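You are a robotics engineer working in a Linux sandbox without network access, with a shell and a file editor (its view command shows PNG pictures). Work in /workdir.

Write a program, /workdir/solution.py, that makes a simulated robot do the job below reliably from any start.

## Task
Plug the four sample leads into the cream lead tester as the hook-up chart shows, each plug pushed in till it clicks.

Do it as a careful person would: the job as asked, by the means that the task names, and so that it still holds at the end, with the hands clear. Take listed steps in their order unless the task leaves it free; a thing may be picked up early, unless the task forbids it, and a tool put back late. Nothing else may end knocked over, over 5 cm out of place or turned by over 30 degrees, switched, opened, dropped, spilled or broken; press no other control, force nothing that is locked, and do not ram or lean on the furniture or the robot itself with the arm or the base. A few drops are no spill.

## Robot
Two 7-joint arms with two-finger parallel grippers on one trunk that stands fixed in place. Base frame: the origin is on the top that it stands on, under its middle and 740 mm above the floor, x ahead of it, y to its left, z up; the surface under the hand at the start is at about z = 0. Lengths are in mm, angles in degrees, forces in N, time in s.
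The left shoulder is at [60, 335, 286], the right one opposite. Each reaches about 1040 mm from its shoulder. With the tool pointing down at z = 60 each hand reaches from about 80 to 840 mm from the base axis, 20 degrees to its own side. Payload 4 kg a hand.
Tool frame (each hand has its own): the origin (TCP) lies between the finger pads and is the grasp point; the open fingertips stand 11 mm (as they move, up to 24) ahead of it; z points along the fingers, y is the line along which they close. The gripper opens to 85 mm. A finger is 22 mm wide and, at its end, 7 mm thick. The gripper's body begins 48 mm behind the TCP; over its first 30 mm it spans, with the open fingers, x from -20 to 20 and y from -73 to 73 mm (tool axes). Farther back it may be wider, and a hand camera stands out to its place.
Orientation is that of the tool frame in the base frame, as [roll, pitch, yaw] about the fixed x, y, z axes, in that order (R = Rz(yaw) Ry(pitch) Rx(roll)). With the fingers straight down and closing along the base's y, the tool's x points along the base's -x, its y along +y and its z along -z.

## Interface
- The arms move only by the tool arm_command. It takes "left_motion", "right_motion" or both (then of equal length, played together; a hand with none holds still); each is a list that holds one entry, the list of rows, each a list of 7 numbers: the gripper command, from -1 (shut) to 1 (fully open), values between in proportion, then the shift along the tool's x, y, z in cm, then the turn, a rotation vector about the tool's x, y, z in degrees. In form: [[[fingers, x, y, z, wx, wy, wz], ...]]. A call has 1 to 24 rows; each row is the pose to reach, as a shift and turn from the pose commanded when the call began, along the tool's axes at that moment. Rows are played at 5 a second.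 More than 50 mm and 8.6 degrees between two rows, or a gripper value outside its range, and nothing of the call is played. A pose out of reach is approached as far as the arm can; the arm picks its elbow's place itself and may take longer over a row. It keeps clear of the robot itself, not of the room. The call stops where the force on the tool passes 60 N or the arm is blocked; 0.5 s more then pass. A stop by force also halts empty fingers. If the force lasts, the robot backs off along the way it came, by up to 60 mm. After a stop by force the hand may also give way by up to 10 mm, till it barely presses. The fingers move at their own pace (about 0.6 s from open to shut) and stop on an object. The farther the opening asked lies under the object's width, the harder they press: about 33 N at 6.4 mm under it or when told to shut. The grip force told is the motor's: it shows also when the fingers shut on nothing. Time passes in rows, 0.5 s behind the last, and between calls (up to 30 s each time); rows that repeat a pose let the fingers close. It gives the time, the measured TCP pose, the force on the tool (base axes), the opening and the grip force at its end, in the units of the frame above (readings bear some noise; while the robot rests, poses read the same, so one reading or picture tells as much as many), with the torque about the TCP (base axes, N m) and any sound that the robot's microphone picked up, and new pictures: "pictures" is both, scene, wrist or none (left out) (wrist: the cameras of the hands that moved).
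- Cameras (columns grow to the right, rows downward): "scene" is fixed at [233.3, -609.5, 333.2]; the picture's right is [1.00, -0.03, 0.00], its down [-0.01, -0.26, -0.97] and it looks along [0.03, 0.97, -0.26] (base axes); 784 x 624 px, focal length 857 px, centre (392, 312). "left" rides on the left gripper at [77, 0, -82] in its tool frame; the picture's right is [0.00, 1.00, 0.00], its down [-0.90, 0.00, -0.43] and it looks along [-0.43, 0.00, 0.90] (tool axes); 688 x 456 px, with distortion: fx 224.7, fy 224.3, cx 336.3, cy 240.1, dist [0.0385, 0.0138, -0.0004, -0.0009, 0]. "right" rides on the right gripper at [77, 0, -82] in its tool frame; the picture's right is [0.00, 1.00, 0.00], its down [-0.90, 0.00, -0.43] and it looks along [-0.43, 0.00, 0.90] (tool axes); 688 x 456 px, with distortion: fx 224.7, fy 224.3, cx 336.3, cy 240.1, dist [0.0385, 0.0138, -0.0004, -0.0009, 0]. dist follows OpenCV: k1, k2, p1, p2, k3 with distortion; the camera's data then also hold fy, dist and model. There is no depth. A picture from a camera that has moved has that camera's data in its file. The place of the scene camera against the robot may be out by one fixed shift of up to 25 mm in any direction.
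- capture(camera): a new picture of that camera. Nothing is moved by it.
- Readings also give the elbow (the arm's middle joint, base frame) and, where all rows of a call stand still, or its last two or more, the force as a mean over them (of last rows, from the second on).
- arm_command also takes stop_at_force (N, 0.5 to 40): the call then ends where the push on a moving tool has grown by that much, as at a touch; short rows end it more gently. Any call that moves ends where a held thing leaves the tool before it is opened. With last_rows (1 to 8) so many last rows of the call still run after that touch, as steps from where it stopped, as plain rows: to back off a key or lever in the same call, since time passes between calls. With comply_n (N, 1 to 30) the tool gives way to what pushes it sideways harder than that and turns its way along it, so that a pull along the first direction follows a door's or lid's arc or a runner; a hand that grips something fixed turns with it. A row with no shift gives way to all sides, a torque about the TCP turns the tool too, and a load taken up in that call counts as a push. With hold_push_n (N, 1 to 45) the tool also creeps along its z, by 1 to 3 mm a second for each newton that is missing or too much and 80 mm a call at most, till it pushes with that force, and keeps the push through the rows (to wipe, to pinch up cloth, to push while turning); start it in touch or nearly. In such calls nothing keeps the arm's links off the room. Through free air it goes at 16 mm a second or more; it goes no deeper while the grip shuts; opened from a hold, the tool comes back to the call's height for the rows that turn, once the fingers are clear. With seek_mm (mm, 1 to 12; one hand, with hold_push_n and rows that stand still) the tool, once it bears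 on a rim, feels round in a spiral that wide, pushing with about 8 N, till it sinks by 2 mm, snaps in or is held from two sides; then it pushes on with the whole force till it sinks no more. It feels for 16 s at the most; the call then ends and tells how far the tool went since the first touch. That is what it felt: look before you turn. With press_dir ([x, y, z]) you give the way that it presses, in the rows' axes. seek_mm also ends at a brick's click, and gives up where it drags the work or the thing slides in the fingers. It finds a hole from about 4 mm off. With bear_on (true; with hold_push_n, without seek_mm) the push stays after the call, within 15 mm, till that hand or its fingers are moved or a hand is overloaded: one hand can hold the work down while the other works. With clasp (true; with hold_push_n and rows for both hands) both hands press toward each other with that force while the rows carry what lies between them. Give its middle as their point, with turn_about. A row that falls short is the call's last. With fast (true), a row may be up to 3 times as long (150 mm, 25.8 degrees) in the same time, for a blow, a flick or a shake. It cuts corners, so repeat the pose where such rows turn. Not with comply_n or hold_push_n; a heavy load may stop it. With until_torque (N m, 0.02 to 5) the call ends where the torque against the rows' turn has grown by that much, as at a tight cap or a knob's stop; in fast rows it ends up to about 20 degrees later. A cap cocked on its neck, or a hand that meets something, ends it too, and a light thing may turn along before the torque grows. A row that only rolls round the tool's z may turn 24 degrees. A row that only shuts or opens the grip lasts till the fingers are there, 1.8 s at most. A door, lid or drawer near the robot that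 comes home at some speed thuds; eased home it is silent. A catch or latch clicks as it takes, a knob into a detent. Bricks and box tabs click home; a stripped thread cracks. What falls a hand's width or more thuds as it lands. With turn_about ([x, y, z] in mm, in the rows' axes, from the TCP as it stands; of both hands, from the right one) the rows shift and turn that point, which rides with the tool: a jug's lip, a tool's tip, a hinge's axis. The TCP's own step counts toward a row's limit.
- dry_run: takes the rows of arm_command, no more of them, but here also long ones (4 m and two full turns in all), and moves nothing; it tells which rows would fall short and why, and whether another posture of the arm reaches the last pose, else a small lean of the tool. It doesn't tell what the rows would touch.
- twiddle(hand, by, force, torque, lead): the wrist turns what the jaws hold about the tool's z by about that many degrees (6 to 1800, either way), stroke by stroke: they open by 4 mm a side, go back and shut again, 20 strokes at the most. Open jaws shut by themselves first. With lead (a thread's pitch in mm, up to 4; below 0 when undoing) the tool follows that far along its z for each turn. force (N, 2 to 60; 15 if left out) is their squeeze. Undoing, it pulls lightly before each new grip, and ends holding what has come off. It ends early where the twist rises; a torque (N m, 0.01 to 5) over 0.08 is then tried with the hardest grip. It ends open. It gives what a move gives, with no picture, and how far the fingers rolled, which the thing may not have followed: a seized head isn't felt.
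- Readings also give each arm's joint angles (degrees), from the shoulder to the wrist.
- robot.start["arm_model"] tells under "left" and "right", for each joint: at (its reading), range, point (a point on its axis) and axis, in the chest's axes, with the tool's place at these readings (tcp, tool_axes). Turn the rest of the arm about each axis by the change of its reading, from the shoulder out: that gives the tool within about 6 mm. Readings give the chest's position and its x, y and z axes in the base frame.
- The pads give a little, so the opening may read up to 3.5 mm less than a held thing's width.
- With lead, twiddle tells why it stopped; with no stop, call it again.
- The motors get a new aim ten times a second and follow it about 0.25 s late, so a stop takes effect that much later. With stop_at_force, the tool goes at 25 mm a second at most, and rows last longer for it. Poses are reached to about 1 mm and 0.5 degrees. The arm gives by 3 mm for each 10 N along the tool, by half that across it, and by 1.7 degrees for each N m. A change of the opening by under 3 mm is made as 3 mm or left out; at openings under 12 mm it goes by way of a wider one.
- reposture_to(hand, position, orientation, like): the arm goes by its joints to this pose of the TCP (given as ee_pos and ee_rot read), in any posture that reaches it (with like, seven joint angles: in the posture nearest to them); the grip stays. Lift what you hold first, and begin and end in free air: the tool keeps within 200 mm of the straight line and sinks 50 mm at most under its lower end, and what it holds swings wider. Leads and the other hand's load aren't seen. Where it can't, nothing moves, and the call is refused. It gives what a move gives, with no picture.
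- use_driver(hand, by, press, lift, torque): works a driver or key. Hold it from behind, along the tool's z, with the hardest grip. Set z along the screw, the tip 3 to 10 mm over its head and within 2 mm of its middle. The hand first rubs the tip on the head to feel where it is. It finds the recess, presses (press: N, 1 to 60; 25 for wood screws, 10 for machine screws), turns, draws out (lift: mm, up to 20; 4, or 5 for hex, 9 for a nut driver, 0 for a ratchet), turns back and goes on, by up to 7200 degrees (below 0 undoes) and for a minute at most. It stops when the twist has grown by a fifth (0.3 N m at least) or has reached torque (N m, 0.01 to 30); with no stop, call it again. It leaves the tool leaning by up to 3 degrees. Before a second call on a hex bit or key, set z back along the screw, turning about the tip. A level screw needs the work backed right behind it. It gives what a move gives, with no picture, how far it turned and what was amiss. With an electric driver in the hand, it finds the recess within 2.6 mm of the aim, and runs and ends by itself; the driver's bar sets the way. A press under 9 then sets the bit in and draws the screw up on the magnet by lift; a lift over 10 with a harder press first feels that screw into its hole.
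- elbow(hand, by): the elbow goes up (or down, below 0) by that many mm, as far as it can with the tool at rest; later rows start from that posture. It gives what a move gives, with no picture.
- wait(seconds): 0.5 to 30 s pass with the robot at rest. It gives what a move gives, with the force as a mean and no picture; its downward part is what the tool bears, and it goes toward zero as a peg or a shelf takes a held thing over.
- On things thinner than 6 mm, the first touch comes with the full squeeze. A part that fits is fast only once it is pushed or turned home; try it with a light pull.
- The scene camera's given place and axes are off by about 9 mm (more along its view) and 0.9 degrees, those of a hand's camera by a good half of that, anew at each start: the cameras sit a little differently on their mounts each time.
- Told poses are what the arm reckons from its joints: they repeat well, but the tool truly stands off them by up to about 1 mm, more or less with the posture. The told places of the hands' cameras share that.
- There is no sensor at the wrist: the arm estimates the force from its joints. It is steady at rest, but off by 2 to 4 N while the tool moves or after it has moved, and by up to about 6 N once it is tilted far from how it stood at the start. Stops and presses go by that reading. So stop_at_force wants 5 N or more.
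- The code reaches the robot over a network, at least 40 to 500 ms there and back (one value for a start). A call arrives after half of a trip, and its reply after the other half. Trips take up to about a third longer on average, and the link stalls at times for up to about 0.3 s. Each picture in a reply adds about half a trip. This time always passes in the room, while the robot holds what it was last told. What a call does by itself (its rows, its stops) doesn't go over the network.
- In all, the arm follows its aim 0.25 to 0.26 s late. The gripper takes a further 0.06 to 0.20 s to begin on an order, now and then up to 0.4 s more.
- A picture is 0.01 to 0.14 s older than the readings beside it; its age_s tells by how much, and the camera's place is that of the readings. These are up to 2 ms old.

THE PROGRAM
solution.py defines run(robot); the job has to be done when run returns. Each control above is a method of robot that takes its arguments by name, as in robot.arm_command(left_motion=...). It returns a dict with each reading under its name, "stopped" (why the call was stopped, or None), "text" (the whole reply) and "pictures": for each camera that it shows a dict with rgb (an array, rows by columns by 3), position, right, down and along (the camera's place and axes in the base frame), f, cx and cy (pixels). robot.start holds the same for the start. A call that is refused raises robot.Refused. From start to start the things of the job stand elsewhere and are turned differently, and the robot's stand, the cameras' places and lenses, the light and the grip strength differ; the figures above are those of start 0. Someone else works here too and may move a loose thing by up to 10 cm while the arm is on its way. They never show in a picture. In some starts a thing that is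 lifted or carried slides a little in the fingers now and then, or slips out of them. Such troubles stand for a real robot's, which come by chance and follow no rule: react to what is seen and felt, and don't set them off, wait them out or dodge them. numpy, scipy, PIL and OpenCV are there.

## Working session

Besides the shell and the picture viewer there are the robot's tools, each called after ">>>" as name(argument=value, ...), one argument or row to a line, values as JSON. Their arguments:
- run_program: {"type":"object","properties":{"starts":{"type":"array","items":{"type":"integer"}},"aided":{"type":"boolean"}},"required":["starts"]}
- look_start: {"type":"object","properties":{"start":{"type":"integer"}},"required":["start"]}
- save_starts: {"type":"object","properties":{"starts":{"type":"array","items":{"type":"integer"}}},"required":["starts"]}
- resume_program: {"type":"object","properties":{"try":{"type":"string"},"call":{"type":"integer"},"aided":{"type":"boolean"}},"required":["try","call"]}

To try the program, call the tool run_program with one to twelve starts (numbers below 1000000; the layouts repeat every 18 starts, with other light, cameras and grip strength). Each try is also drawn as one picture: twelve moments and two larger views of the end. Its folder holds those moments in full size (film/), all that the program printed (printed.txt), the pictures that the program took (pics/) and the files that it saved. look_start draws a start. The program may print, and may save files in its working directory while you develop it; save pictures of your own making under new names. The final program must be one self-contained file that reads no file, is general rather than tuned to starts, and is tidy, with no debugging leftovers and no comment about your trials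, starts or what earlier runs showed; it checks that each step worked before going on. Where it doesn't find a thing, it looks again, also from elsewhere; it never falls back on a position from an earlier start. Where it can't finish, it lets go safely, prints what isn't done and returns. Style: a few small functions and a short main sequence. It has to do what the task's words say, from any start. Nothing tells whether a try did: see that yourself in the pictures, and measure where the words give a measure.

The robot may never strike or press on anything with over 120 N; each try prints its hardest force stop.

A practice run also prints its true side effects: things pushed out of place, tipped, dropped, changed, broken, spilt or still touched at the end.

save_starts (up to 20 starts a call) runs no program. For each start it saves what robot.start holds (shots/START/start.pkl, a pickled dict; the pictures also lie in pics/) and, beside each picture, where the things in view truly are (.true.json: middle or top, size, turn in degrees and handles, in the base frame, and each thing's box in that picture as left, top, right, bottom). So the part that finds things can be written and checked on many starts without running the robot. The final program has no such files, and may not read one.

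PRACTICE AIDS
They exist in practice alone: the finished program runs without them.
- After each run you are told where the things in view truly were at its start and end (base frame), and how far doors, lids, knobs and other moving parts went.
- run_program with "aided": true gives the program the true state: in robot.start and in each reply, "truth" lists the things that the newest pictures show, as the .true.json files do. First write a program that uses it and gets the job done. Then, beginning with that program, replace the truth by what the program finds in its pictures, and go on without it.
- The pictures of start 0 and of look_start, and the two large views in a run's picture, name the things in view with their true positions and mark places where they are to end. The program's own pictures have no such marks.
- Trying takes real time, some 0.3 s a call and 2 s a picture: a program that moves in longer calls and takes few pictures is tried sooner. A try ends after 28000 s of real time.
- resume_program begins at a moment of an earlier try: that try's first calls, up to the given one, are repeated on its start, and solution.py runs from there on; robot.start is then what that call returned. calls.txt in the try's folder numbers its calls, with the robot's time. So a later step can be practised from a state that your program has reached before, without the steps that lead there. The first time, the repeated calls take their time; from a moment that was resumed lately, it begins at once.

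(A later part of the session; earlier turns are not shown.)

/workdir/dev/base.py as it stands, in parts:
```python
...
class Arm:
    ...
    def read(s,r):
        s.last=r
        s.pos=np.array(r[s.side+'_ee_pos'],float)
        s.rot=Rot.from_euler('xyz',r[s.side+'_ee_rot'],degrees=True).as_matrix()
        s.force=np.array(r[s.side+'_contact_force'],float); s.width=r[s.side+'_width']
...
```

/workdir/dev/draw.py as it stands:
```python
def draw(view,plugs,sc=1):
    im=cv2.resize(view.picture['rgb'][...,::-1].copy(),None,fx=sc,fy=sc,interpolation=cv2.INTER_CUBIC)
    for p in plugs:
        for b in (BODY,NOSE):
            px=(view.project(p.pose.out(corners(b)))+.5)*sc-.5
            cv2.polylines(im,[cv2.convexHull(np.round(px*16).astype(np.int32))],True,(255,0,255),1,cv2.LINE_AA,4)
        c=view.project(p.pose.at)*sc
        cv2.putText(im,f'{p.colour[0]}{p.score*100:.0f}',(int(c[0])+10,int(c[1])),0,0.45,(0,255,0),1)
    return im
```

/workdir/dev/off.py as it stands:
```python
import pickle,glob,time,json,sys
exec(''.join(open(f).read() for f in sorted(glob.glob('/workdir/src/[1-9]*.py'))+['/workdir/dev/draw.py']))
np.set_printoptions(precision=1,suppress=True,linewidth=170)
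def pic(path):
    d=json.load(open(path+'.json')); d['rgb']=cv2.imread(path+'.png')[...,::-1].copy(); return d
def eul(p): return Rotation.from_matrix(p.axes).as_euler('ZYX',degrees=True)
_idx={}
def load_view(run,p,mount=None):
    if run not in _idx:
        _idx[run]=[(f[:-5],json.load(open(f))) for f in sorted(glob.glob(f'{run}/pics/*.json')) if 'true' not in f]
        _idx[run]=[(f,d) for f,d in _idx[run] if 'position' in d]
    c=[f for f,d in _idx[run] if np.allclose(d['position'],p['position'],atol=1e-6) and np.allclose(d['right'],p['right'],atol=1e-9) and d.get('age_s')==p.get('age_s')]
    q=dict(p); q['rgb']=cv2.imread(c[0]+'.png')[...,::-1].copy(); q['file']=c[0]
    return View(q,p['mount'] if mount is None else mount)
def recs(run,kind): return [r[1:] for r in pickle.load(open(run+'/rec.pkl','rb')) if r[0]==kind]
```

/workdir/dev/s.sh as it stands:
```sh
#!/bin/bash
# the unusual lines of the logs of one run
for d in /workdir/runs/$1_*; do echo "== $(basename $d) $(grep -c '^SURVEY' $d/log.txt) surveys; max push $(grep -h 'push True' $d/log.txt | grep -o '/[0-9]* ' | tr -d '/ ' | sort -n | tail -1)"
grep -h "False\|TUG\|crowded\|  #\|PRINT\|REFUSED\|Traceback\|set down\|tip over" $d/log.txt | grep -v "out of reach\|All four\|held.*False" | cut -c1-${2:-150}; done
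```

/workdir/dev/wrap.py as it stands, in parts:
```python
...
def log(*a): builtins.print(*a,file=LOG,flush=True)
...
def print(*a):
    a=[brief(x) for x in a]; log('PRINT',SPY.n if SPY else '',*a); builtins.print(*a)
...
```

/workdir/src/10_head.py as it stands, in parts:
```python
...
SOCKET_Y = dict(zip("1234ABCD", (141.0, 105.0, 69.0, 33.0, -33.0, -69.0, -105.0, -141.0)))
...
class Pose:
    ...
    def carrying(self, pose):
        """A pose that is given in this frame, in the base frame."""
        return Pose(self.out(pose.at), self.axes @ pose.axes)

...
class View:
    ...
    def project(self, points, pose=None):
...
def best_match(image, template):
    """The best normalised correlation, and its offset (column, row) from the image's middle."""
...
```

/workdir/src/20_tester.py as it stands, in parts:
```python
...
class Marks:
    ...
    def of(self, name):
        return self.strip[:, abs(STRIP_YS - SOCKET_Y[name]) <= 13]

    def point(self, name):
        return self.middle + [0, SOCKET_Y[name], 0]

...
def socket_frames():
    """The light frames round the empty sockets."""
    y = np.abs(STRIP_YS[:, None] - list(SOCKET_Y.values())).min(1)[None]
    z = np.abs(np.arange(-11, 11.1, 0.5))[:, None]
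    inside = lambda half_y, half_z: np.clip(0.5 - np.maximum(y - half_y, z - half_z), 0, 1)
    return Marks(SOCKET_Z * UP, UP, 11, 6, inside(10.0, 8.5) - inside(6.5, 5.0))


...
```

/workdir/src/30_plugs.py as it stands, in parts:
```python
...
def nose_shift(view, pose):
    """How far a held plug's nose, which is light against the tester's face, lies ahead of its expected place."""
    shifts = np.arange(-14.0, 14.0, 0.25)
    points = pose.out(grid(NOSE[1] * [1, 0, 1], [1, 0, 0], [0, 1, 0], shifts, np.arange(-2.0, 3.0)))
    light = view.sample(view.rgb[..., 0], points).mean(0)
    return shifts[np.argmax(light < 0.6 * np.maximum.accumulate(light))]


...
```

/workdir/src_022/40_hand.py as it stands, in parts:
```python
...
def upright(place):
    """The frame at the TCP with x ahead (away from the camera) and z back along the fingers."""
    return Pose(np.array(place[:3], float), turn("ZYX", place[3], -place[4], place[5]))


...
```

```bash
cd /workdir && cat dev/t21.py; cat dev/t20.py; cat dev/p.sh; cat dev/t8.py; ls runs | tail -30; dev/s.sh 024 170
```

```text
exec(open('/workdir/dev/off.py').read())
rows=[];ims=[]
F=socket_frames()
for run in sorted(glob.glob('runs/022_*')+glob.glob('runs/015_*')+glob.glob('runs/014_*')):
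    for r in recs(run,'aim'):
        v,act,held,old,name,w=r[:6]
        view=load_view(run,v); T=Pose(*old)
        seen=F.seen(view,T,13,SOCKET_Y[name],F.reach)
        sc,off=best_match(seen,F.of(name))
        rows.append((sc,*off/2))
        if sc<0.68 or np.abs(off/2).max()>2.5:
            print(run[5:],name,round(float(sc),2),off/2)
            ims.append(cv2.resize(cv2.normalize(seen[::-1,::-1],None,0,255,cv2.NORM_MINMAX).astype(np.uint8),None,fx=2,fy=2))
rows=np.array(rows); np.set_printoptions(precision=2); print(np.percentile(rows,[1,5,25,50,75,95,99],axis=0).T)
ims=ims[:16]
while len(ims)%8: ims.append(ims[0]*0)
cv2.imwrite('v/a.png',np.vstack([np.hstack(ims[i:i+8]) for i in range(0,len(ims),8)]))
exec(open('/workdir/dev/off.py').read())
def slid(view, pose):
    shifts = np.arange(-14.0, 14.0, 0.25)
    points = pose.out(grid(NOSE[1] * [1, 0, 1], [1, 0, 0], [0, 1, 0], shifts, np.arange(-2.0, 3.0)))
    light = view.sample(view.rgb[..., 0], points).mean(0)
    return shifts[np.argmax(light < 0.6 * np.maximum.accumulate(light))]
rows=[];ims=[]
for run in sorted(glob.glob('runs/022_*')+glob.glob('runs/015_*')+glob.glob('runs/014_*')):
    for r in recs(run,'aim'):
        v,act,held,old,name,w=r[:6]
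        view=load_view(run,v); U=upright(act); held=Pose(*held); pose=Pose(U.out(held.at),U.axes@held.axes)
        P=[x for x in v['truth'] if 'plug' in x['name']]
        t=min(P,key=lambda x:np.linalg.norm(pose.at-np.array(x['centre'])))
        e=pose.into(np.array(t['centre']))+[1,0,0]
        s=slid(view,pose); sight=pose.into(view.pose.at)
        exp=e[0]-e[2]*sight[0]/sight[2]
        rows.append((s,exp))
        if abs(s-exp)>1.5 or abs(exp)>3:
            print(run[5:],name,t['name'][:3],w,e,s,round(exp,1))
            x,y=view.project(pose.at).astype(int); im=cv2.resize(view.rgb[y-60:y+60,x-45:x+45,::-1].astype(np.uint8),None,fx=2.5,fy=2.5); ims.append(im)
rows=np.array(rows); d=rows[:,0]-rows[:,1]; print(len(d),np.median(d),np.percentile(d,[1,5,25,75,95,99]),np.percentile(rows,[1,5,25,50,75,95,99],axis=0).T)
ims=ims[:16]
while len(ims)%8: ims.append(ims[0]*0)
cv2.imwrite('v/a.png',np.vstack([np.hstack(ims[i:i+8]) for i in range(0,len(ims),8)]))
#!/bin/bash
# p.sh run K...: file names of the pictures tagged pK
r=$1; shift; for k in "$@"; do c=""; [[ $k == *:* ]] && c=":${k#*:}"; echo "$(ls -v /workdir/runs/$r/pics/*.png | grep -v '/000_' | sed -n "${k%%:*}p")$c"; done
exec(open('/workdir/dev/off.py').read())
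from types import SimpleNamespace as NS
ims=[]
for run in sys.argv[1:]:
  run,_,sel=run.partition(':')
  for i,(vs,pp,col,S) in enumerate(recs(run,'grasp')):
    if sel and str(i) not in sel.split(','): continue
    V=[load_view(run,p) for p in vs]; plug=Plug(Pose(*pp),col,1)
    if not isinstance(S,dict):
        T=Pose(*S); S=dict(tester=S,seated={},tried=[],others=[(( q.pose.at,q.pose.axes),q.colour) for q in distinct(loose_plugs(V[-1],T,{})) if np.linalg.norm(q.pose.at-plug.pose.at)>10])
    job=NS(tester=Pose(*S['tester']),seated=S['seated'],tried=[],others=[Plug(Pose(*p),c,1) for p,c in S['others']])
    t0=time.time(); C=NS(frame=flat_pose(*plug.pose.at[:2],plug.pose.yaw)); LH=clutter(V,plug,lead_course(V,plug),job.others)
    try: g=plan_grasp(job,V,plug)
    except Trouble as e: print(e); g=None
    st=np.arange(80,-80.1,-.5); im=V[-1].sample(V[-1].rgb,grid(C.frame.at+6*UP,C.frame.axes[:,1],C.frame.axes[:,0],st,st))[...,::-1].astype(np.uint8).copy()
    m=np.zeros_like(im)
    px=lambda P:np.int32(160-2*C.frame.into(P)[...,1::-1])
    for ch,P in zip((1,2),LH):
        for x,y in px(P): m[max(y-2,0):max(y+2,0),max(x-2,0):max(x+2,0),ch]=220
    for q in lead_course(V,plug): cv2.circle(im,tuple(map(int,px(q.at))),2,(0,255,0),-1)
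    if g:
      for p,op,c in ((g.way[0],g.opening,(255,255,0)),(g.place,NARROW,(255,0,255))):
        for s in(-1,1):
            P=px(upright(p).out([[x,s*y,-TIP] for x,y in((-11,op/2),(11,op/2),(11,op/2+7),(-11,op/2+7))]))
            for t in(im,m): cv2.polylines(t,[P],True,c,1)
      print(i,col,'SQ' if g.square else 'TUG',g.crowded,round(g.cost),g.place[3:],round(time.time()-t0,1),end='; ')
    cv2.putText(im,f'{run[-8:]} {i}',(3,14),0,0.5,(0,0,255),1)
    ims.append(np.vstack([im,m]))
n=min(5,len(ims))
while len(ims)%n: ims.append(ims[0]*0)
cv2.imwrite('v/a.png',np.vstack([np.hstack(ims[r:r+n]) for r in range(0,len(ims),n)]))
015_start25
015_start26
015_start27
015_start37
016_start37
017_start23
018_start25
019_start23
020_start23
021_start23
022_start28
022_start29
022_start30
022_start31
022_start32
022_start33
022_start34
022_start35
022_start36
023_start33
024_start41
024_start43
024_start44
024_start45
024_start46
024_start48
024_start50
024_start51
024_start53
024_start55
== 024_start41 43 surveys; max push 30
  set down 122 [-55.7 140.1] ()
PRINT 122 the yellow plug has shifted in the fingers
PRINT 139 the fingers shut to 0.0 mm, which is no hold on the plug
PRINT 235 the fingers shut to 0.0 mm, which is no hold on the plug
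PRINT 256 the fingers shut to 0.0 mm, which is no hold on the plug
  set down 348 [ -83.9 -150. ] ()
PRINT 348 the white plug has shifted in the fingers
PRINT 401 the fingers shut to 0.0 mm, which is no hold on the plug
  set down 421 [-153.8  -95.4] ()
PRINT 478 the fingers shut to 2.0 mm, which is no hold on the plug
  grasp 16 r TUG  cost 147 [-71.9  -1.1  19.1] [34.8  0.   0. ] 20.0 entry [ 0. 36.]
      # 498 arm_ ['row 4 (right hand): touch']
  set down 501 [-116.3   36.2] ()
PRINT 518 the fingers shut to 0.0 mm, which is no hold on the plug
  grasp 18 l TUG  cost 121 [-43.1   0.6  18.3] [32.8  0.   0. ] 20.0 entry [-0. 36.]
      # 542 arm_ ['row 4 (left hand): touch']
  set down 545 [-86.8  37.2] ()
  grasp 19 r TUG  cost 146 [-51.5   5.2  15.4] [29.5  0.   0. ] 20.0 entry [ 0. 36.]
      # 560 arm_ ['row 4 (right hand): touch']
  set down 563 [-99.3  37.4] ()
  grasp 20 l TUG  cost 162 [-81.1   2.6   6.3] [35.3  0.   0. ] 20.0 entry [-0. 36.]
      # 578 arm_ ['row 4 (left hand): touch']
      # 579 arm_ ['row 3 (left hand): touch']
  set down 581 [-122.    16.9] ()
PRINT 604 the fingers shut to 0.0 mm, which is no hold on the plug
  grasp 22 l TUG  cost 125 [-25.9   0.9  15.2] [3.5 0.  0. ] 20.0 entry [  0. -48.]
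PRINT 627 something lies under the fingertips
  grasp 23 r TUG  cost 219 [-63.7   0.   19.1] [27.1  0.   0. ] 20.0 entry [ -0. -36.]
      # 649 arm_ ['row 3 (right hand): touch']
      # 652 arm_ ['row 10 (right hand): touch']
      # 654 arm_ ['row 7 (right hand): touch']
      # 656 arm_ ['row 6 (right hand): touch']
  set down 658 [-90.8   8.9] ()
  grasp 24 l TUG  cost 243 [-24.    0.   19.1] [5.2 0.  0. ] 20.0 entry [  0. -48.]
PRINT 676 something lies under the fingertips
  grasp 25 r TUG  cost 276 [-40.    0.   19.1] [34.9  0.   0. ] 20.0 entry [-0. 48.]
PRINT 693 the fingers shut to 0.0 mm, which is no hold on the plug
  grasp 26 l TUG  cost 199 [-40.    0.6  19.1] [18.9  0.   0. ] 20.0 entry [-12. -36.]
      # 711 arm_ ['row 2 (left hand): touch']
  set down 714 [-60.1  29.2] ()
  grasp 27 l TUG  cost 328 [-87.2  -1.   19.1] [37.1  0.   0. ] 20.0 entry [ -0. -36.]
PRINT 736 the fingers shut to 1.3 mm, which is no hold on the plug
  grasp 28 r TUG  cost 317 [-67.1  -1.4  13.4] [30.5  0.   0. ] 20.0 entry [-12. -24.]
      # 753 arm_ ['row 3 (right hand): touch']
  set down 756 [-91.6  30.2] ()
  grasp 29 l TUG  cost 391 [-71.7   2.8  19.1] [21.  0.  0.] 20.0 entry [ 14. -24.]
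      # 771 arm_ ['row 4 (left hand): touch']
      # 774 arm_ ['row 9 (left hand): touch']
      # 776 arm_ ['row 8 (left hand): touch']
      # 778 arm_ ['row 5 (left hand): touch']
  set down 780 [-96.7   8. ] ()
  grasp 30 l TUG  cost 317 [-95.7   3.3  19.1] [12.7  0.   0. ] 20.0 entry [ 28. -12.]
      # 793 arm_ ['row 16 (left hand): touch']
PRINT 795 the left hand did not get to its place (row 16 (left hand): touch)
  grasp 31 l TUG  cost 426 [-72.    0.   19.1] [24.2  0.   0. ] 20.0 entry [ -0. -24.]
      # 815 arm_ ['row 3 (left hand): touch']
      # 818 arm_ ['row 6 (left hand): touch']
      # 820 arm_ ['row 5 (left hand): touch']
      # 822 arm_ ['row 5 (left hand): touch']
  set down 824 [-96.7   4.4] ()
  grasp 32 r TUG  cost 326 [-87.8   1.1  19.1] [16.3  0.   0. ] 20.0 entry [ 28. -24.]
      # 839 arm_ ['row 3 (right hand): touch']
      # 842 arm_ ['row 6 (right hand): touch']
      # 844 arm_ ['row 4 (right hand): touch']
      # 846 arm_ ['row 3 (right hand): touch']
  set down 848 [-108.7   -8.4] ()
  grasp 33 l TUG  cost 174 [-59.1  -2.   15. ] [15.9  0.   0. ] 20.0 entry [-12. -24.]
      # 867 arm_ ['row 4 (left hand): touch']
  set down 870 [-95.2  27. ] ()
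  grasp 34 r TUG  cost 116 [-44.1  -0.7  17.1] [20.  0.  0.] 20.0 entry [-24. -24.]
      # 885 arm_ ['row 4 (right hand): touch']
  set down 888 [-86.1  39.9] ()
  grasp 35 l TUG  cost 132 [-82.7   5.5   9.7] [15.1  0.   0. ] 20.0 entry [  0. -24.]
      # 903 arm_ ['row 4 (left hand): touch']
      # 906 arm_ ['row 3 (left hand): touch']
      # 908 arm_ ['row 5 (left hand): touch']
      # 910 arm_ ['row 5 (left hand): touch']
  set down 912 [-109.4   -3.5] ()
  grasp 36 r TUG  cost 125 [-59.3  -4.8  13.9] [4.5 0.  0. ] 20.0 entry [  0. -24.]
      # 931 arm_ ['row 4 (right hand): touch']
      # 934 arm_ ['row 10 (right hand): touch']
  set down 936 [-97.7  26.3] ()
  grasp 37 l TUG  cost 117 [-43.8  -1.   17.5] [15.5  0.   0. ] 20.0 entry [ -0. -36.]
      # 951 arm_ ['row 5 (left hand): touch']
      # 954 arm_ ['row 8 (left hand): touch']
  set down 956 [-93.2  28.1] ()
PRINT 971 the fingers shut to 2.3 mm, which is no hold on the plug
  grasp 39 l TUG  cost 141 [-66.8   3.5  13.5] [26.  0.  0.] 20.0 entry [ 0. 36.]
  set down 991 [-150.4   15.2] ()
      # 1005 arm_ ['row 16 (right hand): touch']
PRINT 1007 the right hand did not get to its place (row 16 (right hand): touch)
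PRINT 1028 the fingers shut to 0.0 mm, which is no hold on the plug
PRINT 1042 Not done: no plug is home in socket 1.
== 024_start43 10 surveys; max push 22
  grasp 5 l TUG  cost 114 [-56.    1.1  19.1] [42.8  0.   0. ] 20.0 entry [-0. 12.]
  set down 233 [-185.8   72.2] ()
== 024_start44 10 surveys; max push 28
      # 106 dry_ ['left hand would fall short: row 2, 3 (row 2: joint 6 at its ']
      # 107 dry_ ['left hand would fall short: row 3 (row 3: the arm would meet']
      # 108 dry_ ['left hand would fall short: row 3 (row 3: the arm would meet']
      # 109 dry_ ['every row is in reach']
  tip over 114 [-80.4 -20. ] ()
== 024_start45 10 surveys; max push 21
  grasp 4 r TUG  cost 110 [-48.    0.   19.1] [12.4  0.   0. ] 20.0 entry [  0. -12.]
  set down 197 [-201.4   93.2] ()
== 024_start46 10 surveys; max push 25
  grasp 6 r TUG  cost 144 [-95.9   2.2  19.1] [-7.9  0.   0. ] 20.0 entry [0. 0.]
  set down 264 [-127.2 -187.6] ()
  grasp 7 l SQ crowded cost 22 [-5.  -0.  19.7] [-3.5  0.  -0. ] 22 entry [0. 0.]
== 024_start48 10 surveys; max push 24
  grasp 4 l TUG  cost 162 [-119.8   -0.6   19.1] [0.5 0.  0. ] 20.0 entry [0. 0.]
  set down 191 [-183.6  171.3] ()
== 024_start50 14 surveys; max push 22
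  grasp 2 l TUG  cost 102 [-40.    0.6  19.1] [4. 0. 0.] 20.0 entry [ -0. -12.]
  set down 109 [-105.1  -20.1] ()
  grasp 3 l TUG  cost 96 [-29.5   0.2  22.4] [-1.  0.  0.] 20.0 entry [-12.   0.]
  set down 135 [-136.9  -20. ] ()
  grasp 4 r SQ crowded cost 45 [-10.9  -0.   21.7] [-0.7 15.  -0. ] 22 entry [-0. 12.]
  grasp 5 l TUG  cost 120 [-63.9  -0.6  19.1] [-40.7   0.    0. ] 20.0 entry [0. 0.]
      # 190 arm_ ['row 14 (left hand): touch']
  set down 193 [-148.4  -19.2] ()
  set down 230 [-70.1 -20. ] ()
PRINT 230 socket A does not show in front of the plug
  grasp 10 l TUG  cost 138 [-87.9  -2.2  19.1] [16.8  0.   0. ] 20.0 entry [0. 0.]
  set down 356 [-149.5  182.6] ()
  grasp 11 r SQ crowded cost 18 [-5.  -2.  19.7] [ 8.8 -0.   0. ] 27 entry [0. 0.]
== 024_start51 12 surveys; max push 22
      # 155 arm_ ['row 10 (left hand): touch']
  set down 157 [-76.2 -20. ] ()
PRINT 157 socket A does not show in front of the plug
  grasp 7 l TUG  cost 136 [ 0.   0.  19.7] [-86.6   0.    0. ] 45.400000000000006 entry [0. 0.]
  set down 289 [ -84.6 -170.1] ()
  set down 323 [-157.1  100. ] ()
PRINT 323 socket 3 does not show in front of the plug
      # 400 arm_ ['row 15 (left hand): touch']
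      # 402 arm_ ['row 4 (left hand): touch']
== 024_start53 11 surveys; max push 23
  push False 208 1.0/1 2.9/6 3.6/12 4.7/17 5.2/23 6.1/28 12.5/24 17.2/23 | yz [ 3.4 -1.6] F [ 3.8 -1.6] helper [-4.3, -5.7, 40.7]
  push False 220 1.7/1 6.6/2 10.5/1 11.6/8 11.7/14 11.7/21 11.6/27 12.3/34 20.1/28 | yz [ 0.9 -0.6] F [0.1 1.6] helper [-3.4, -7.5, 39.8]
  push False 228 1.2/-0 5.6/-0 10.4/-2 15.6/-0 18.1/2 | yz [-0.4  0. ] F [-0.4  1.1] helper [-3.4, -7.4, 39.8]
  push False 236 1.9/1 6.5/1 10.1/0 15.0/1 18.8/1 | yz [-0.1 -0.3] F [ 0.5 -1.1] helper [-3.4, -7.3, 39.8]
  push False 244 1.0/2 5.5/1 10.8/0 14.5/0 19.2/1 | yz [ 0.5 -0.1] F [ 0.1 -1.5] helper [-3.3, -7.3, 39.8]
  push False 252 1.6/1 5.7/1 9.9/1 14.9/1 18.9/3 | yz [ 0.8 -0.5] F [1.3 1. ] helper [-3.3, -7.3, 39.7]
  push False 260 1.6/-0 6.2/0 10.2/-1 14.9/-0 19.5/-1 | yz [-0.7 -0.3] F [ 0.6 -1. ] helper [-3.3, -7.1, 39.8]
  push False 268 1.4/0 5.7/1 10.4/0 14.3/1 17.6/4 | yz [ 0.2 -0.9] F [-0.  -0.9] helper [-3.1, -7.2, 39.7]
  set down 277 [-150.  110.] ()
PRINT 277 the red plug did not click into socket 2
      # 318 arm_ ['row 2 (right hand): touch']
  grasp 7 r TUG  cost 116 [-40.    0.6  19.1] [40.7  0.   0. ] 20.0 entry [0. 0.]
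      # 378 arm_ ['row 6 (right hand): touch']
      # 380 arm_ ['row 4 (right hand): touch']
      # 382 arm_ ['row 8 (right hand): touch']
      # 384 arm_ ['row 7 (right hand): touch']
  set down 386 [-141.7 -153.9] ()
== 024_start55 9 surveys; max push 24
```

View /workdir/start0/pics/000_scene.png

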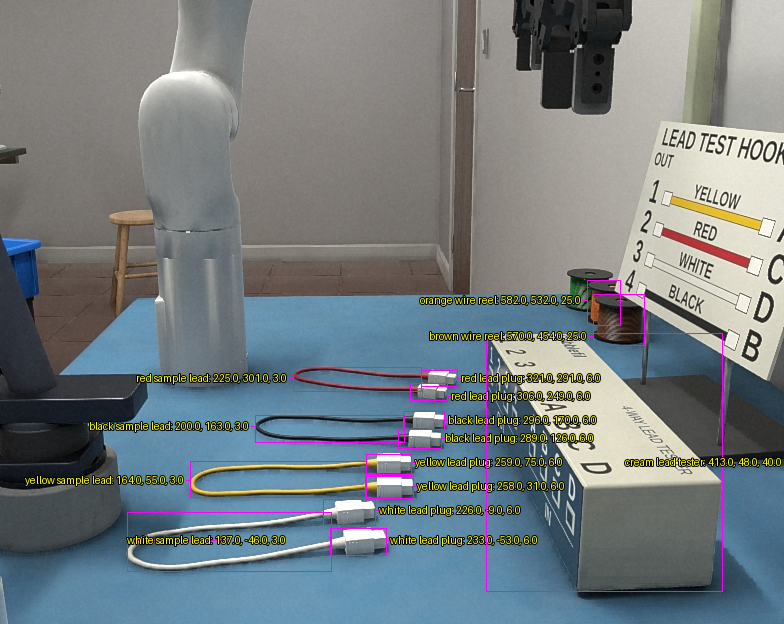

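```bash
cd /workdir && cat dev/off.py; cat > dev/t22.py <<'EOF'
exec(open('/workdir/dev/off.py').read())
rows=[];ims=[]
F=socket_frames()
def variants(view,T,name,pose):
    seen=F.seen(view,T,13,SOCKET_Y[name],F.reach)
    out=[best_match(seen,F.of(name))]
    # clip at the level of the frame
    top=seen[seen.shape[0]//2:]
    out.append(best_match(np.minimum(seen,np.percentile(top,90)),F.of(name)))
    return seen,out
for run in sorted(glob.glob('runs/022_*')+glob.glob('runs/024_*')):
    for r in recs(run,'aim'):
        v,act,held,old,name,w=r[:6]
        view=load_view(run,v); T=Pose(*old); U=upright(act); pose=U.carrying(Pose(*held))
        seen,out=variants(view,T,name,pose)
        rows.append([o[0] for o in out]+list((out[1][1]-out[0][1])/2)+[nose_shift(view,pose),act[4]])
        if min(o[0] for o in out)<0.62 or abs(rows[-1][4])>4:
            print(run[5:],name,v['tag'],np.round(rows[-1],2),out[1][1]/2)
            x,y=view.project(T.out(F.point(name))).astype(int)
            ims.append(cv2.resize(view.rgb[y-40:y+80,x-45:x+45,::-1].astype(np.uint8),None,fx=2.5,fy=2.5))
rows=np.array(rows); np.set_printoptions(precision=2); print(len(rows),np.percentile(rows,[1,5,25,50,75,95,99],axis=0).T)
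ims=ims[:14]
while len(ims)%7: ims.append(ims[0]*0)
cv2.imwrite('v/a.png',np.vstack([np.hstack(ims[i:i+7]) for i in range(0,len(ims),7)]))
EOF
python3 dev/t22.py
```

```text
import pickle,glob,time,json,sys
exec(''.join(open(f).read() for f in sorted(glob.glob('/workdir/src/[1-9]*.py'))+['/workdir/dev/draw.py']))
np.set_printoptions(precision=1,suppress=True,linewidth=170)
def pic(path):
    d=json.load(open(path+'.json')); d['rgb']=cv2.imread(path+'.png')[...,::-1].copy(); return d
def eul(p): return Rotation.from_matrix(p.axes).as_euler('ZYX',degrees=True)
_idx={}
def load_view(run,p,mount=None):
    if run not in _idx:
        _idx[run]=[(f[:-5],json.load(open(f))) for f in sorted(glob.glob(f'{run}/pics/*.json')) if 'true' not in f]
        _idx[run]=[(f,d) for f,d in _idx[run] if 'position' in d]
    c=[f for f,d in _idx[run] if np.allclose(d['position'],p['position'],atol=1e-6) and np.allclose(d['right'],p['right'],atol=1e-9) and d.get('age_s')==p.get('age_s')]
    q=dict(p); q['rgb']=cv2.imread(c[0]+'.png')[...,::-1].copy(); q['file']=c[0]
    return View(q,p['mount'] if mount is None else mount)
def recs(run,kind): return [r[1:] for r in pickle.load(open(run+'/rec.pkl','rb')) if r[0]==kind]
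022_start33 4 p47 [ 0.6  0.7  0.  -0.4  0.5 15. ] [-0.4  0.1]
022_start33 3 p96 [ 0.4  0.6 -0.  -0.6  8.   0.1] [-0.2 -0.6]
022_start34 C p51 [ 0.6  0.7  0.  -0.3  0.2 15.1] [0.7 0.5]
022_start36 A p45 [ 0.6  0.8 -0.  -0.5  0.   0.2] [-0.3 -1.3]
022_start36 2 p65 [ 0.6  0.7  0.  -0.3  0.   0.1] [ 0.  -0.2]
024_start41 1 p33 [ 0.4  0.5  0.   0.3  8.5 15.2] [-0.9  0.6]
024_start41 D p85 [  0.9   0.9  -0.   -0.  -11.8  30.1] [-0.2 -0.8]
024_start50 A p66 [ 0.5  0.7  0.  -0.3  3.5 -0. ] [0.3 0.5]
024_start51 A p39 [ 0.5  0.7  0.  -0.1  0.2 15.2] [-0.  -0.5]
024_start51 3 p71 [ 0.4  0.6  0.  -0.5  0.   0.1] [-0.3  0.3]
159 [[ 0.43  0.61  0.74  0.81  0.87  0.9   0.91]
 [ 0.6   0.66  0.75  0.82  0.87  0.9   0.92]
 [-0.01 -0.01 -0.    0.    0.    0.02  0.03]
 [-0.46 -0.32 -0.    0.    0.    0.02  0.04]
 [-1.35 -0.77 -0.5   0.    0.25  1.27  5.39]
 [-0.2  -0.2  -0.    0.1   0.2  15.2  30.2 ]]
```

View /workdir/v/a.png

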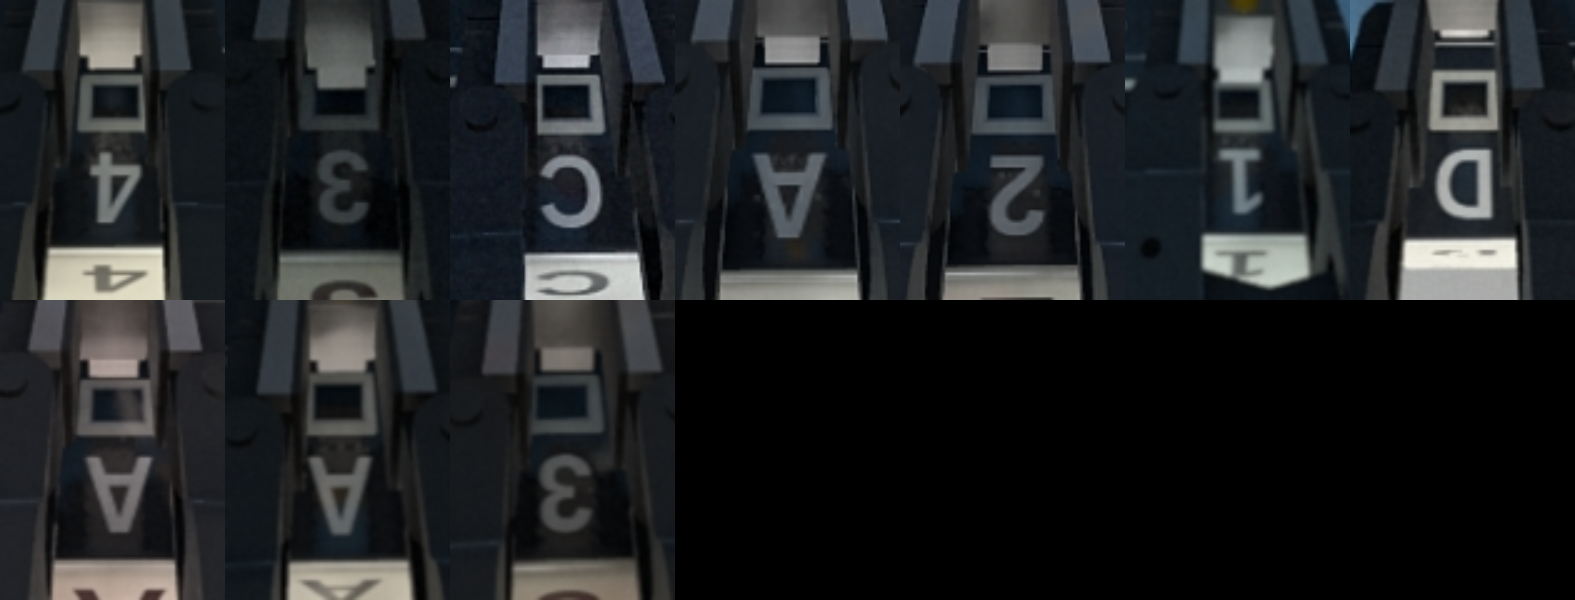

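```bash
cd /workdir && grep -n "" runs/024_start53/log.txt | sed -n 1,62p | cut -c1-210; grep -h 'push True' runs/02[24]_*/log.txt | sed 's/.*helper//' | tr -d '[],' | python3 -c "
import sys,numpy as np
a=np.array([[float(x) for x in l.split()] for l in sys.stdin]); print(np.percentile(a,[0,5,50,95,100],axis=0))"
```

```text
1:calib 12 left [459.9 -14.4   0. ] -3.2 [  1.8  -0.9 -12.5  -0.3  -0.2   0. ] [[460.0, -13.0, 40.0]]
2:calib 22 right [460.2 -12.9   0. ] -3.1 [-1.9  2.2 -1.5  0.  -0.4  0.4] [[460.0, -13.0, 40.0]]
3:chart 23 r2C y1A b4B w3D
4:SURVEY 23 p18 80s [415.9 -10.2] -3.1   w(47,-204,11) w(59,-245,13) y(-94,-76,21) y(-110,-35,20) r(-110,178,-32) r(-131,139,-32) b(-60,87,-8) b(-65,42,-10)
5: move yellow [-110.3  -35.4] -> 1
6:  inspect p19 yellow 0.99 z6.0 [19.3  0.   0. ] TRUE yel [ 0.3  1.6 -0. ] yaw 19 tilt 90 [0.0, 12.0]
7:  grasp 0 l SQ  cost 0 [-5.   0.  19.7] [19.3 -0.   0. ] 27 entry [0. 0.]
8:  in hand p22 [  4.8   0.  -19.6] 14.8 nose 0.0 aim [-1.  -1.9] ERR [ 0.1 -0.   0.5] tilt 90 [40.0, 52.0]
9:  push True 56 0.3/3 2.1/8 3.5/12 4.5/18 4.8/23 9.2/23 | yz [ 1.  -0.2] F [ 0.9 -0.1] helper [-9.8, -10.3, 41.9]
10:SURVEY 63 p27 185s [415.3 -11.9] -3.2 1  w(46,-202,12) w(59,-245,12) y(-94,-30,-66) r(-110,177,-30) b(-65,42,-10) b(-61,86,-9) r(-131,139,-32|86)
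11: move yellow [-93.8 -29.9] -> A
12:  inspect p28 yellow 0.98 z6.0 [-65.4  -0.   -0. ] TRUE yel [-0.9 -0.8 -0. ] yaw -65 tilt 90 [0.0, 12.0]
13:  grasp 1 r SQ  cost 0 [-5.   0.  19.7] [-65.4   0.   -0. ] 27 entry [0. 0.]
14:  in hand p31 [  4.9  -0.  -19.4] 14.8 nose 0.5 aim [0.3 1.4] ERR [ 0.1 -0.1 -0.2] tilt 90 [39.0, 51.0]
15:  push True 96 0.1/2 2.2/8 3.8/15 8.0/12 | yz [-0.2  0.1] F [-0.4  0.4] helper [-6.0, 9.5, 40.6]
16:SURVEY 103 p34 282s [415.9 -10.4] -3.1 1A  w(46,-203,10) w(59,-245,13) r(-110,178,-32) r(-131,139,-32) b(-60,87,-7) b(-65,42,-9)
17: move black [-64.9  42.1] -> B
18:  inspect p35 black 0.98 z6.0 [-8.9  0.   0. ] TRUE bla [-0.7 -0.4 -0. ] yaw -9 tilt 90 [0.0, 12.0]
19:  grasp 2 r SQ  cost 0 [-5.   0.  19.7] [-8.9 -0.   0. ] 27 entry [0. 0.]
20:  in hand p38 [  5.2   0.  -19.9] 14.8 nose -0.75 aim [-0.6  0.5] ERR [-0.4  0.3 -0.2] tilt 90 [39.0, 52.0]
21:  push True 133 0.3/-0 2.5/5 4.3/12 5.8/15 9.8/16 | yz [-0.8  0.1] F [-0.7  3.6] helper [-7.1, 10.7, 41.4]
22:SURVEY 140 p40 368s [416.  -10.3] -3.1 1AB  w(47,-203,10) r(-110,178,-32) r(-131,139,-32) w(59,-246,12) b(-19,93,18|80)
23: move black [-18.5  92.9] -> 4
24:  inspect p41 black 0.86 z6.0 [13.7 -0.   0. ] TRUE bla [-0.2 -0.2 -0. ] yaw 14 tilt 90 [0.0, 12.0]
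25:  grasp 3 r SQ  cost 18 [-10.9   0.   21.7] [13.7 15.   0. ] 27 entry [-24.  -0.]
26:  in hand p44 [  5.   -0.  -24.6] 14.8 nose 0.25 aim [-0.2 -0. ] ERR [0.2 0.3 0.2] tilt 90 [35.0, 47.0]
27:  push True 168 -0.1/2 1.6/7 2.9/12 4.1/17 8.5/18 | yz [-0.4  0.2] F [-1.7  0.9] helper [-7.7, 8.2, 43.5]
28:SURVEY 175 p46 451s [415.9 -10.5] -3.1 14AB  w(47,-203,10) r(-110,178,-32) r(-131,139,-32) w(58,-246,9)
29: move red [-130.8  139.3] -> 2
30:  inspect p47 red 0.98 z6.0 [-30.6   0.    0. ] TRUE red [-0.3  1.3 -0. ] yaw -31 tilt 90 [0.0, 12.0]
31:  grasp 4 l SQ  cost 0 [-5.  -0.  19.7] [-30.6  -0.    0. ] 27 entry [0. 0.]
32:  in hand p50 [  5.   -0.  -19.7] 14.8 nose -0.75 aim [-0.6 -1.8] ERR [-0.4  0.6 -0.9] tilt 94 [37.0, 52.0]
33:  push False 208 1.0/1 2.9/6 3.6/12 4.7/17 5.2/23 6.1/28 12.5/24 17.2/23 | yz [ 3.4 -1.6] F [ 3.8 -1.6] helper [-4.3, -5.7, 40.7]
34:  push False 220 1.7/1 6.6/2 10.5/1 11.6/8 11.7/14 11.7/21 11.6/27 12.3/34 20.1/28 | yz [ 0.9 -0.6] F [0.1 1.6] helper [-3.4, -7.5, 39.8]
35:  push False 228 1.2/-0 5.6/-0 10.4/-2 15.6/-0 18.1/2 | yz [-0.4  0. ] F [-0.4  1.1] helper [-3.4, -7.4, 39.8]
36:  push False 236 1.9/1 6.5/1 10.1/0 15.0/1 18.8/1 | yz [-0.1 -0.3] F [ 0.5 -1.1] helper [-3.4, -7.3, 39.8]
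37:  push False 244 1.0/2 5.5/1 10.8/0 14.5/0 19.2/1 | yz [ 0.5 -0.1] F [ 0.1 -1.5] helper [-3.3, -7.3, 39.8]
38:  push False 252 1.6/1 5.7/1 9.9/1 14.9/1 18.9/3 | yz [ 0.8 -0.5] F [1.3 1. ] helper [-3.3, -7.3, 39.7]
39:  push False 260 1.6/-0 6.2/0 10.2/-1 14.9/-0 19.5/-1 | yz [-0.7 -0.3] F [ 0.6 -1. ] helper [-3.3, -7.1, 39.8]
40:  push False 268 1.4/0 5.7/1 10.4/0 14.3/1 17.6/4 | yz [ 0.2 -0.9] F [-0.  -0.9] helper [-3.1, -7.2, 39.7]
41:  set down 277 [-150.  110.] ()
42:PRINT 277 the red plug did not click into socket 2
43:SURVEY 281 p53 660s [421.4  -7.9] -5.1 14AB  w(49,-205,10) w(62,-246,13) r(-132,156,-10) r(-159,99,-17)
44: move red [-159.3   98.9] -> C
45:  inspect p54 red 0.97 z6.0 [-18.   0.   0.] TRUE red [ 0.1 -0.5 -0. ] yaw -18 tilt 90 [0.0, 12.0]
46:  grasp 5 r SQ  cost 0 [-5.   0.  19.7] [-18.  -0.   0.] 27 entry [0. 0.]
47:  in hand p57 [  5.5  -0.  -19.7] 14.8 nose -1.0 aim [-0.6  0.2] ERR [-1.1 -0.3 -0.5] tilt 90 [39.0, 51.0]
48:  push True 311 1.0/-1 2.3/3 3.9/9 5.1/15 9.4/15 | yz [-0.5  0.1] F [1.5 0.2] helper [-8.6, 11.3, 40.7]
49:      # 318 arm_ ['row 2 (right hand): touch']
50:SURVEY 320 p60 759s [421.6  -7.9] -5.0 14ABC  w(62,-246,14) w(48,-203,14) r(-132,78,60|81)
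51: move red [-132.1   77.6] -> 2
52:  inspect p61 red 0.95 z6.0 [62.4  0.  -0. ] TRUE red [-0.6  1.6 -0. ] yaw 62 tilt 90 [0.0, 12.0]
53:  grasp 6 l SQ  cost 0 [-5.   0.  19.7] [62.4 -0.  -0. ] 27 entry [ 0. 24.]
54:  in hand p64 [  4.5  -0.  -19.9] 14.8 nose 0.5 aim [-0.9 -1.7] ERR [ 0.5  0.5 -0.3] tilt 90 [39.0, 51.0]
55:  push True 351 0.4/1 1.9/4 3.2/8 7.1/12 | yz [0.7 0.4] F [-0.2  0.2] helper [-8.3, -11.0, 43.6]
56:SURVEY 358 p67 855s [420.7  -9.5] -5.2 124ABC  w(62,-246,12) w(48,-204,13)
57: move white [  47.8 -203.7] -> D
58:  inspect p68 white 1.0 z6.0 [12.7 -0.  -0. ] TRUE whi [-0.7 -0.9 -0. ] yaw 13 tilt 90 [0.0, 12.0]
59:  grasp 7 r TUG  cost 116 [-40.    0.6  19.1] [40.7  0.   0. ] 20.0 entry [0. 0.]
60:  held 373 [ 34.9 -19.1 -18.6] False 3.2
61:      # 378 arm_ ['row 6 (right hand): touch']
62:      # 380 arm_ ['row 4 (right hand): touch']
[[-11.6   -14.1    39.9  ]
 [-10.055 -12.51   40.9  ]
 [ -7.5     7.9    45.4  ]
 [ -5.2    12.9    49.765]
 [ -2.6    17.9    52.8  ]]
```

```bash
cd /workdir && cat > dev/t23.py <<'EOF'
import glob,re,numpy as np
for run in sorted(glob.glob('runs/022_*')+glob.glob('runs/024_*')):
    L=open(run+'/log.txt').read().split('\n'); out=[]
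    for i,l in enumerate(L):
        if 'in hand' in l and 'push' in L[i+1]:
            t=re.search(r'tilt (\d+)',l); e=re.search(r'ERR \[(.*?)\]',l).group(1).split()
            f=max(int(x) for x in re.findall(r'/(-?\d+)',L[i+1]))
            out.append(f"{f}{'' if 'True' in L[i+1] else '!'}"+(f"(t{t.group(1)})" if t.group(1)!='90' else ''))
    print(run[9:],' '.join(out))
EOF
python3 dev/t23.py
```

```text
start28 17 19 17 18 17 10 20 11
start29 11 13 12 18 19 21(t89) 17 11
start30 12 19 12 14 17 18 9
start31 18 18 11(t93) 13(t89) 18 16(t94) 20 15
start32 14(t89) 21 12 18!(t89) 17 25 12 13 14
start33 18 18(t89) 10 23 11 18 8 17(t89)
start34 12 18 14 19(t91) 12 16 14 13
start35 17 20 18 19 12 11 16 21(t93)
start36 17 19(t87) 10 12(t94) 9 13 7 18(t91)
start41 22(t89) 19 16 30(t94) 19 16(t89) 17(t92)
start43 13 11 22 10 12 18(t87) 16 19
start44 12(t87) 16 28(t86) 10 14 18 17 16
start45 19 10 18 18 21 16 15 17
start46 25 11(t91) 11 21 18 17 14 15
start48 12 13 13 18 24 18 17 17
start50 19(t89) 16 9 18(t91) 11 22 10 20
start51 14 16 13 19(t91) 22 12 12(t92) 8
start53 23 15 16 18 28!(t94) 15 12 10 12
start55 19 19(t89) 12 22 19(t91) 17 24 18
```

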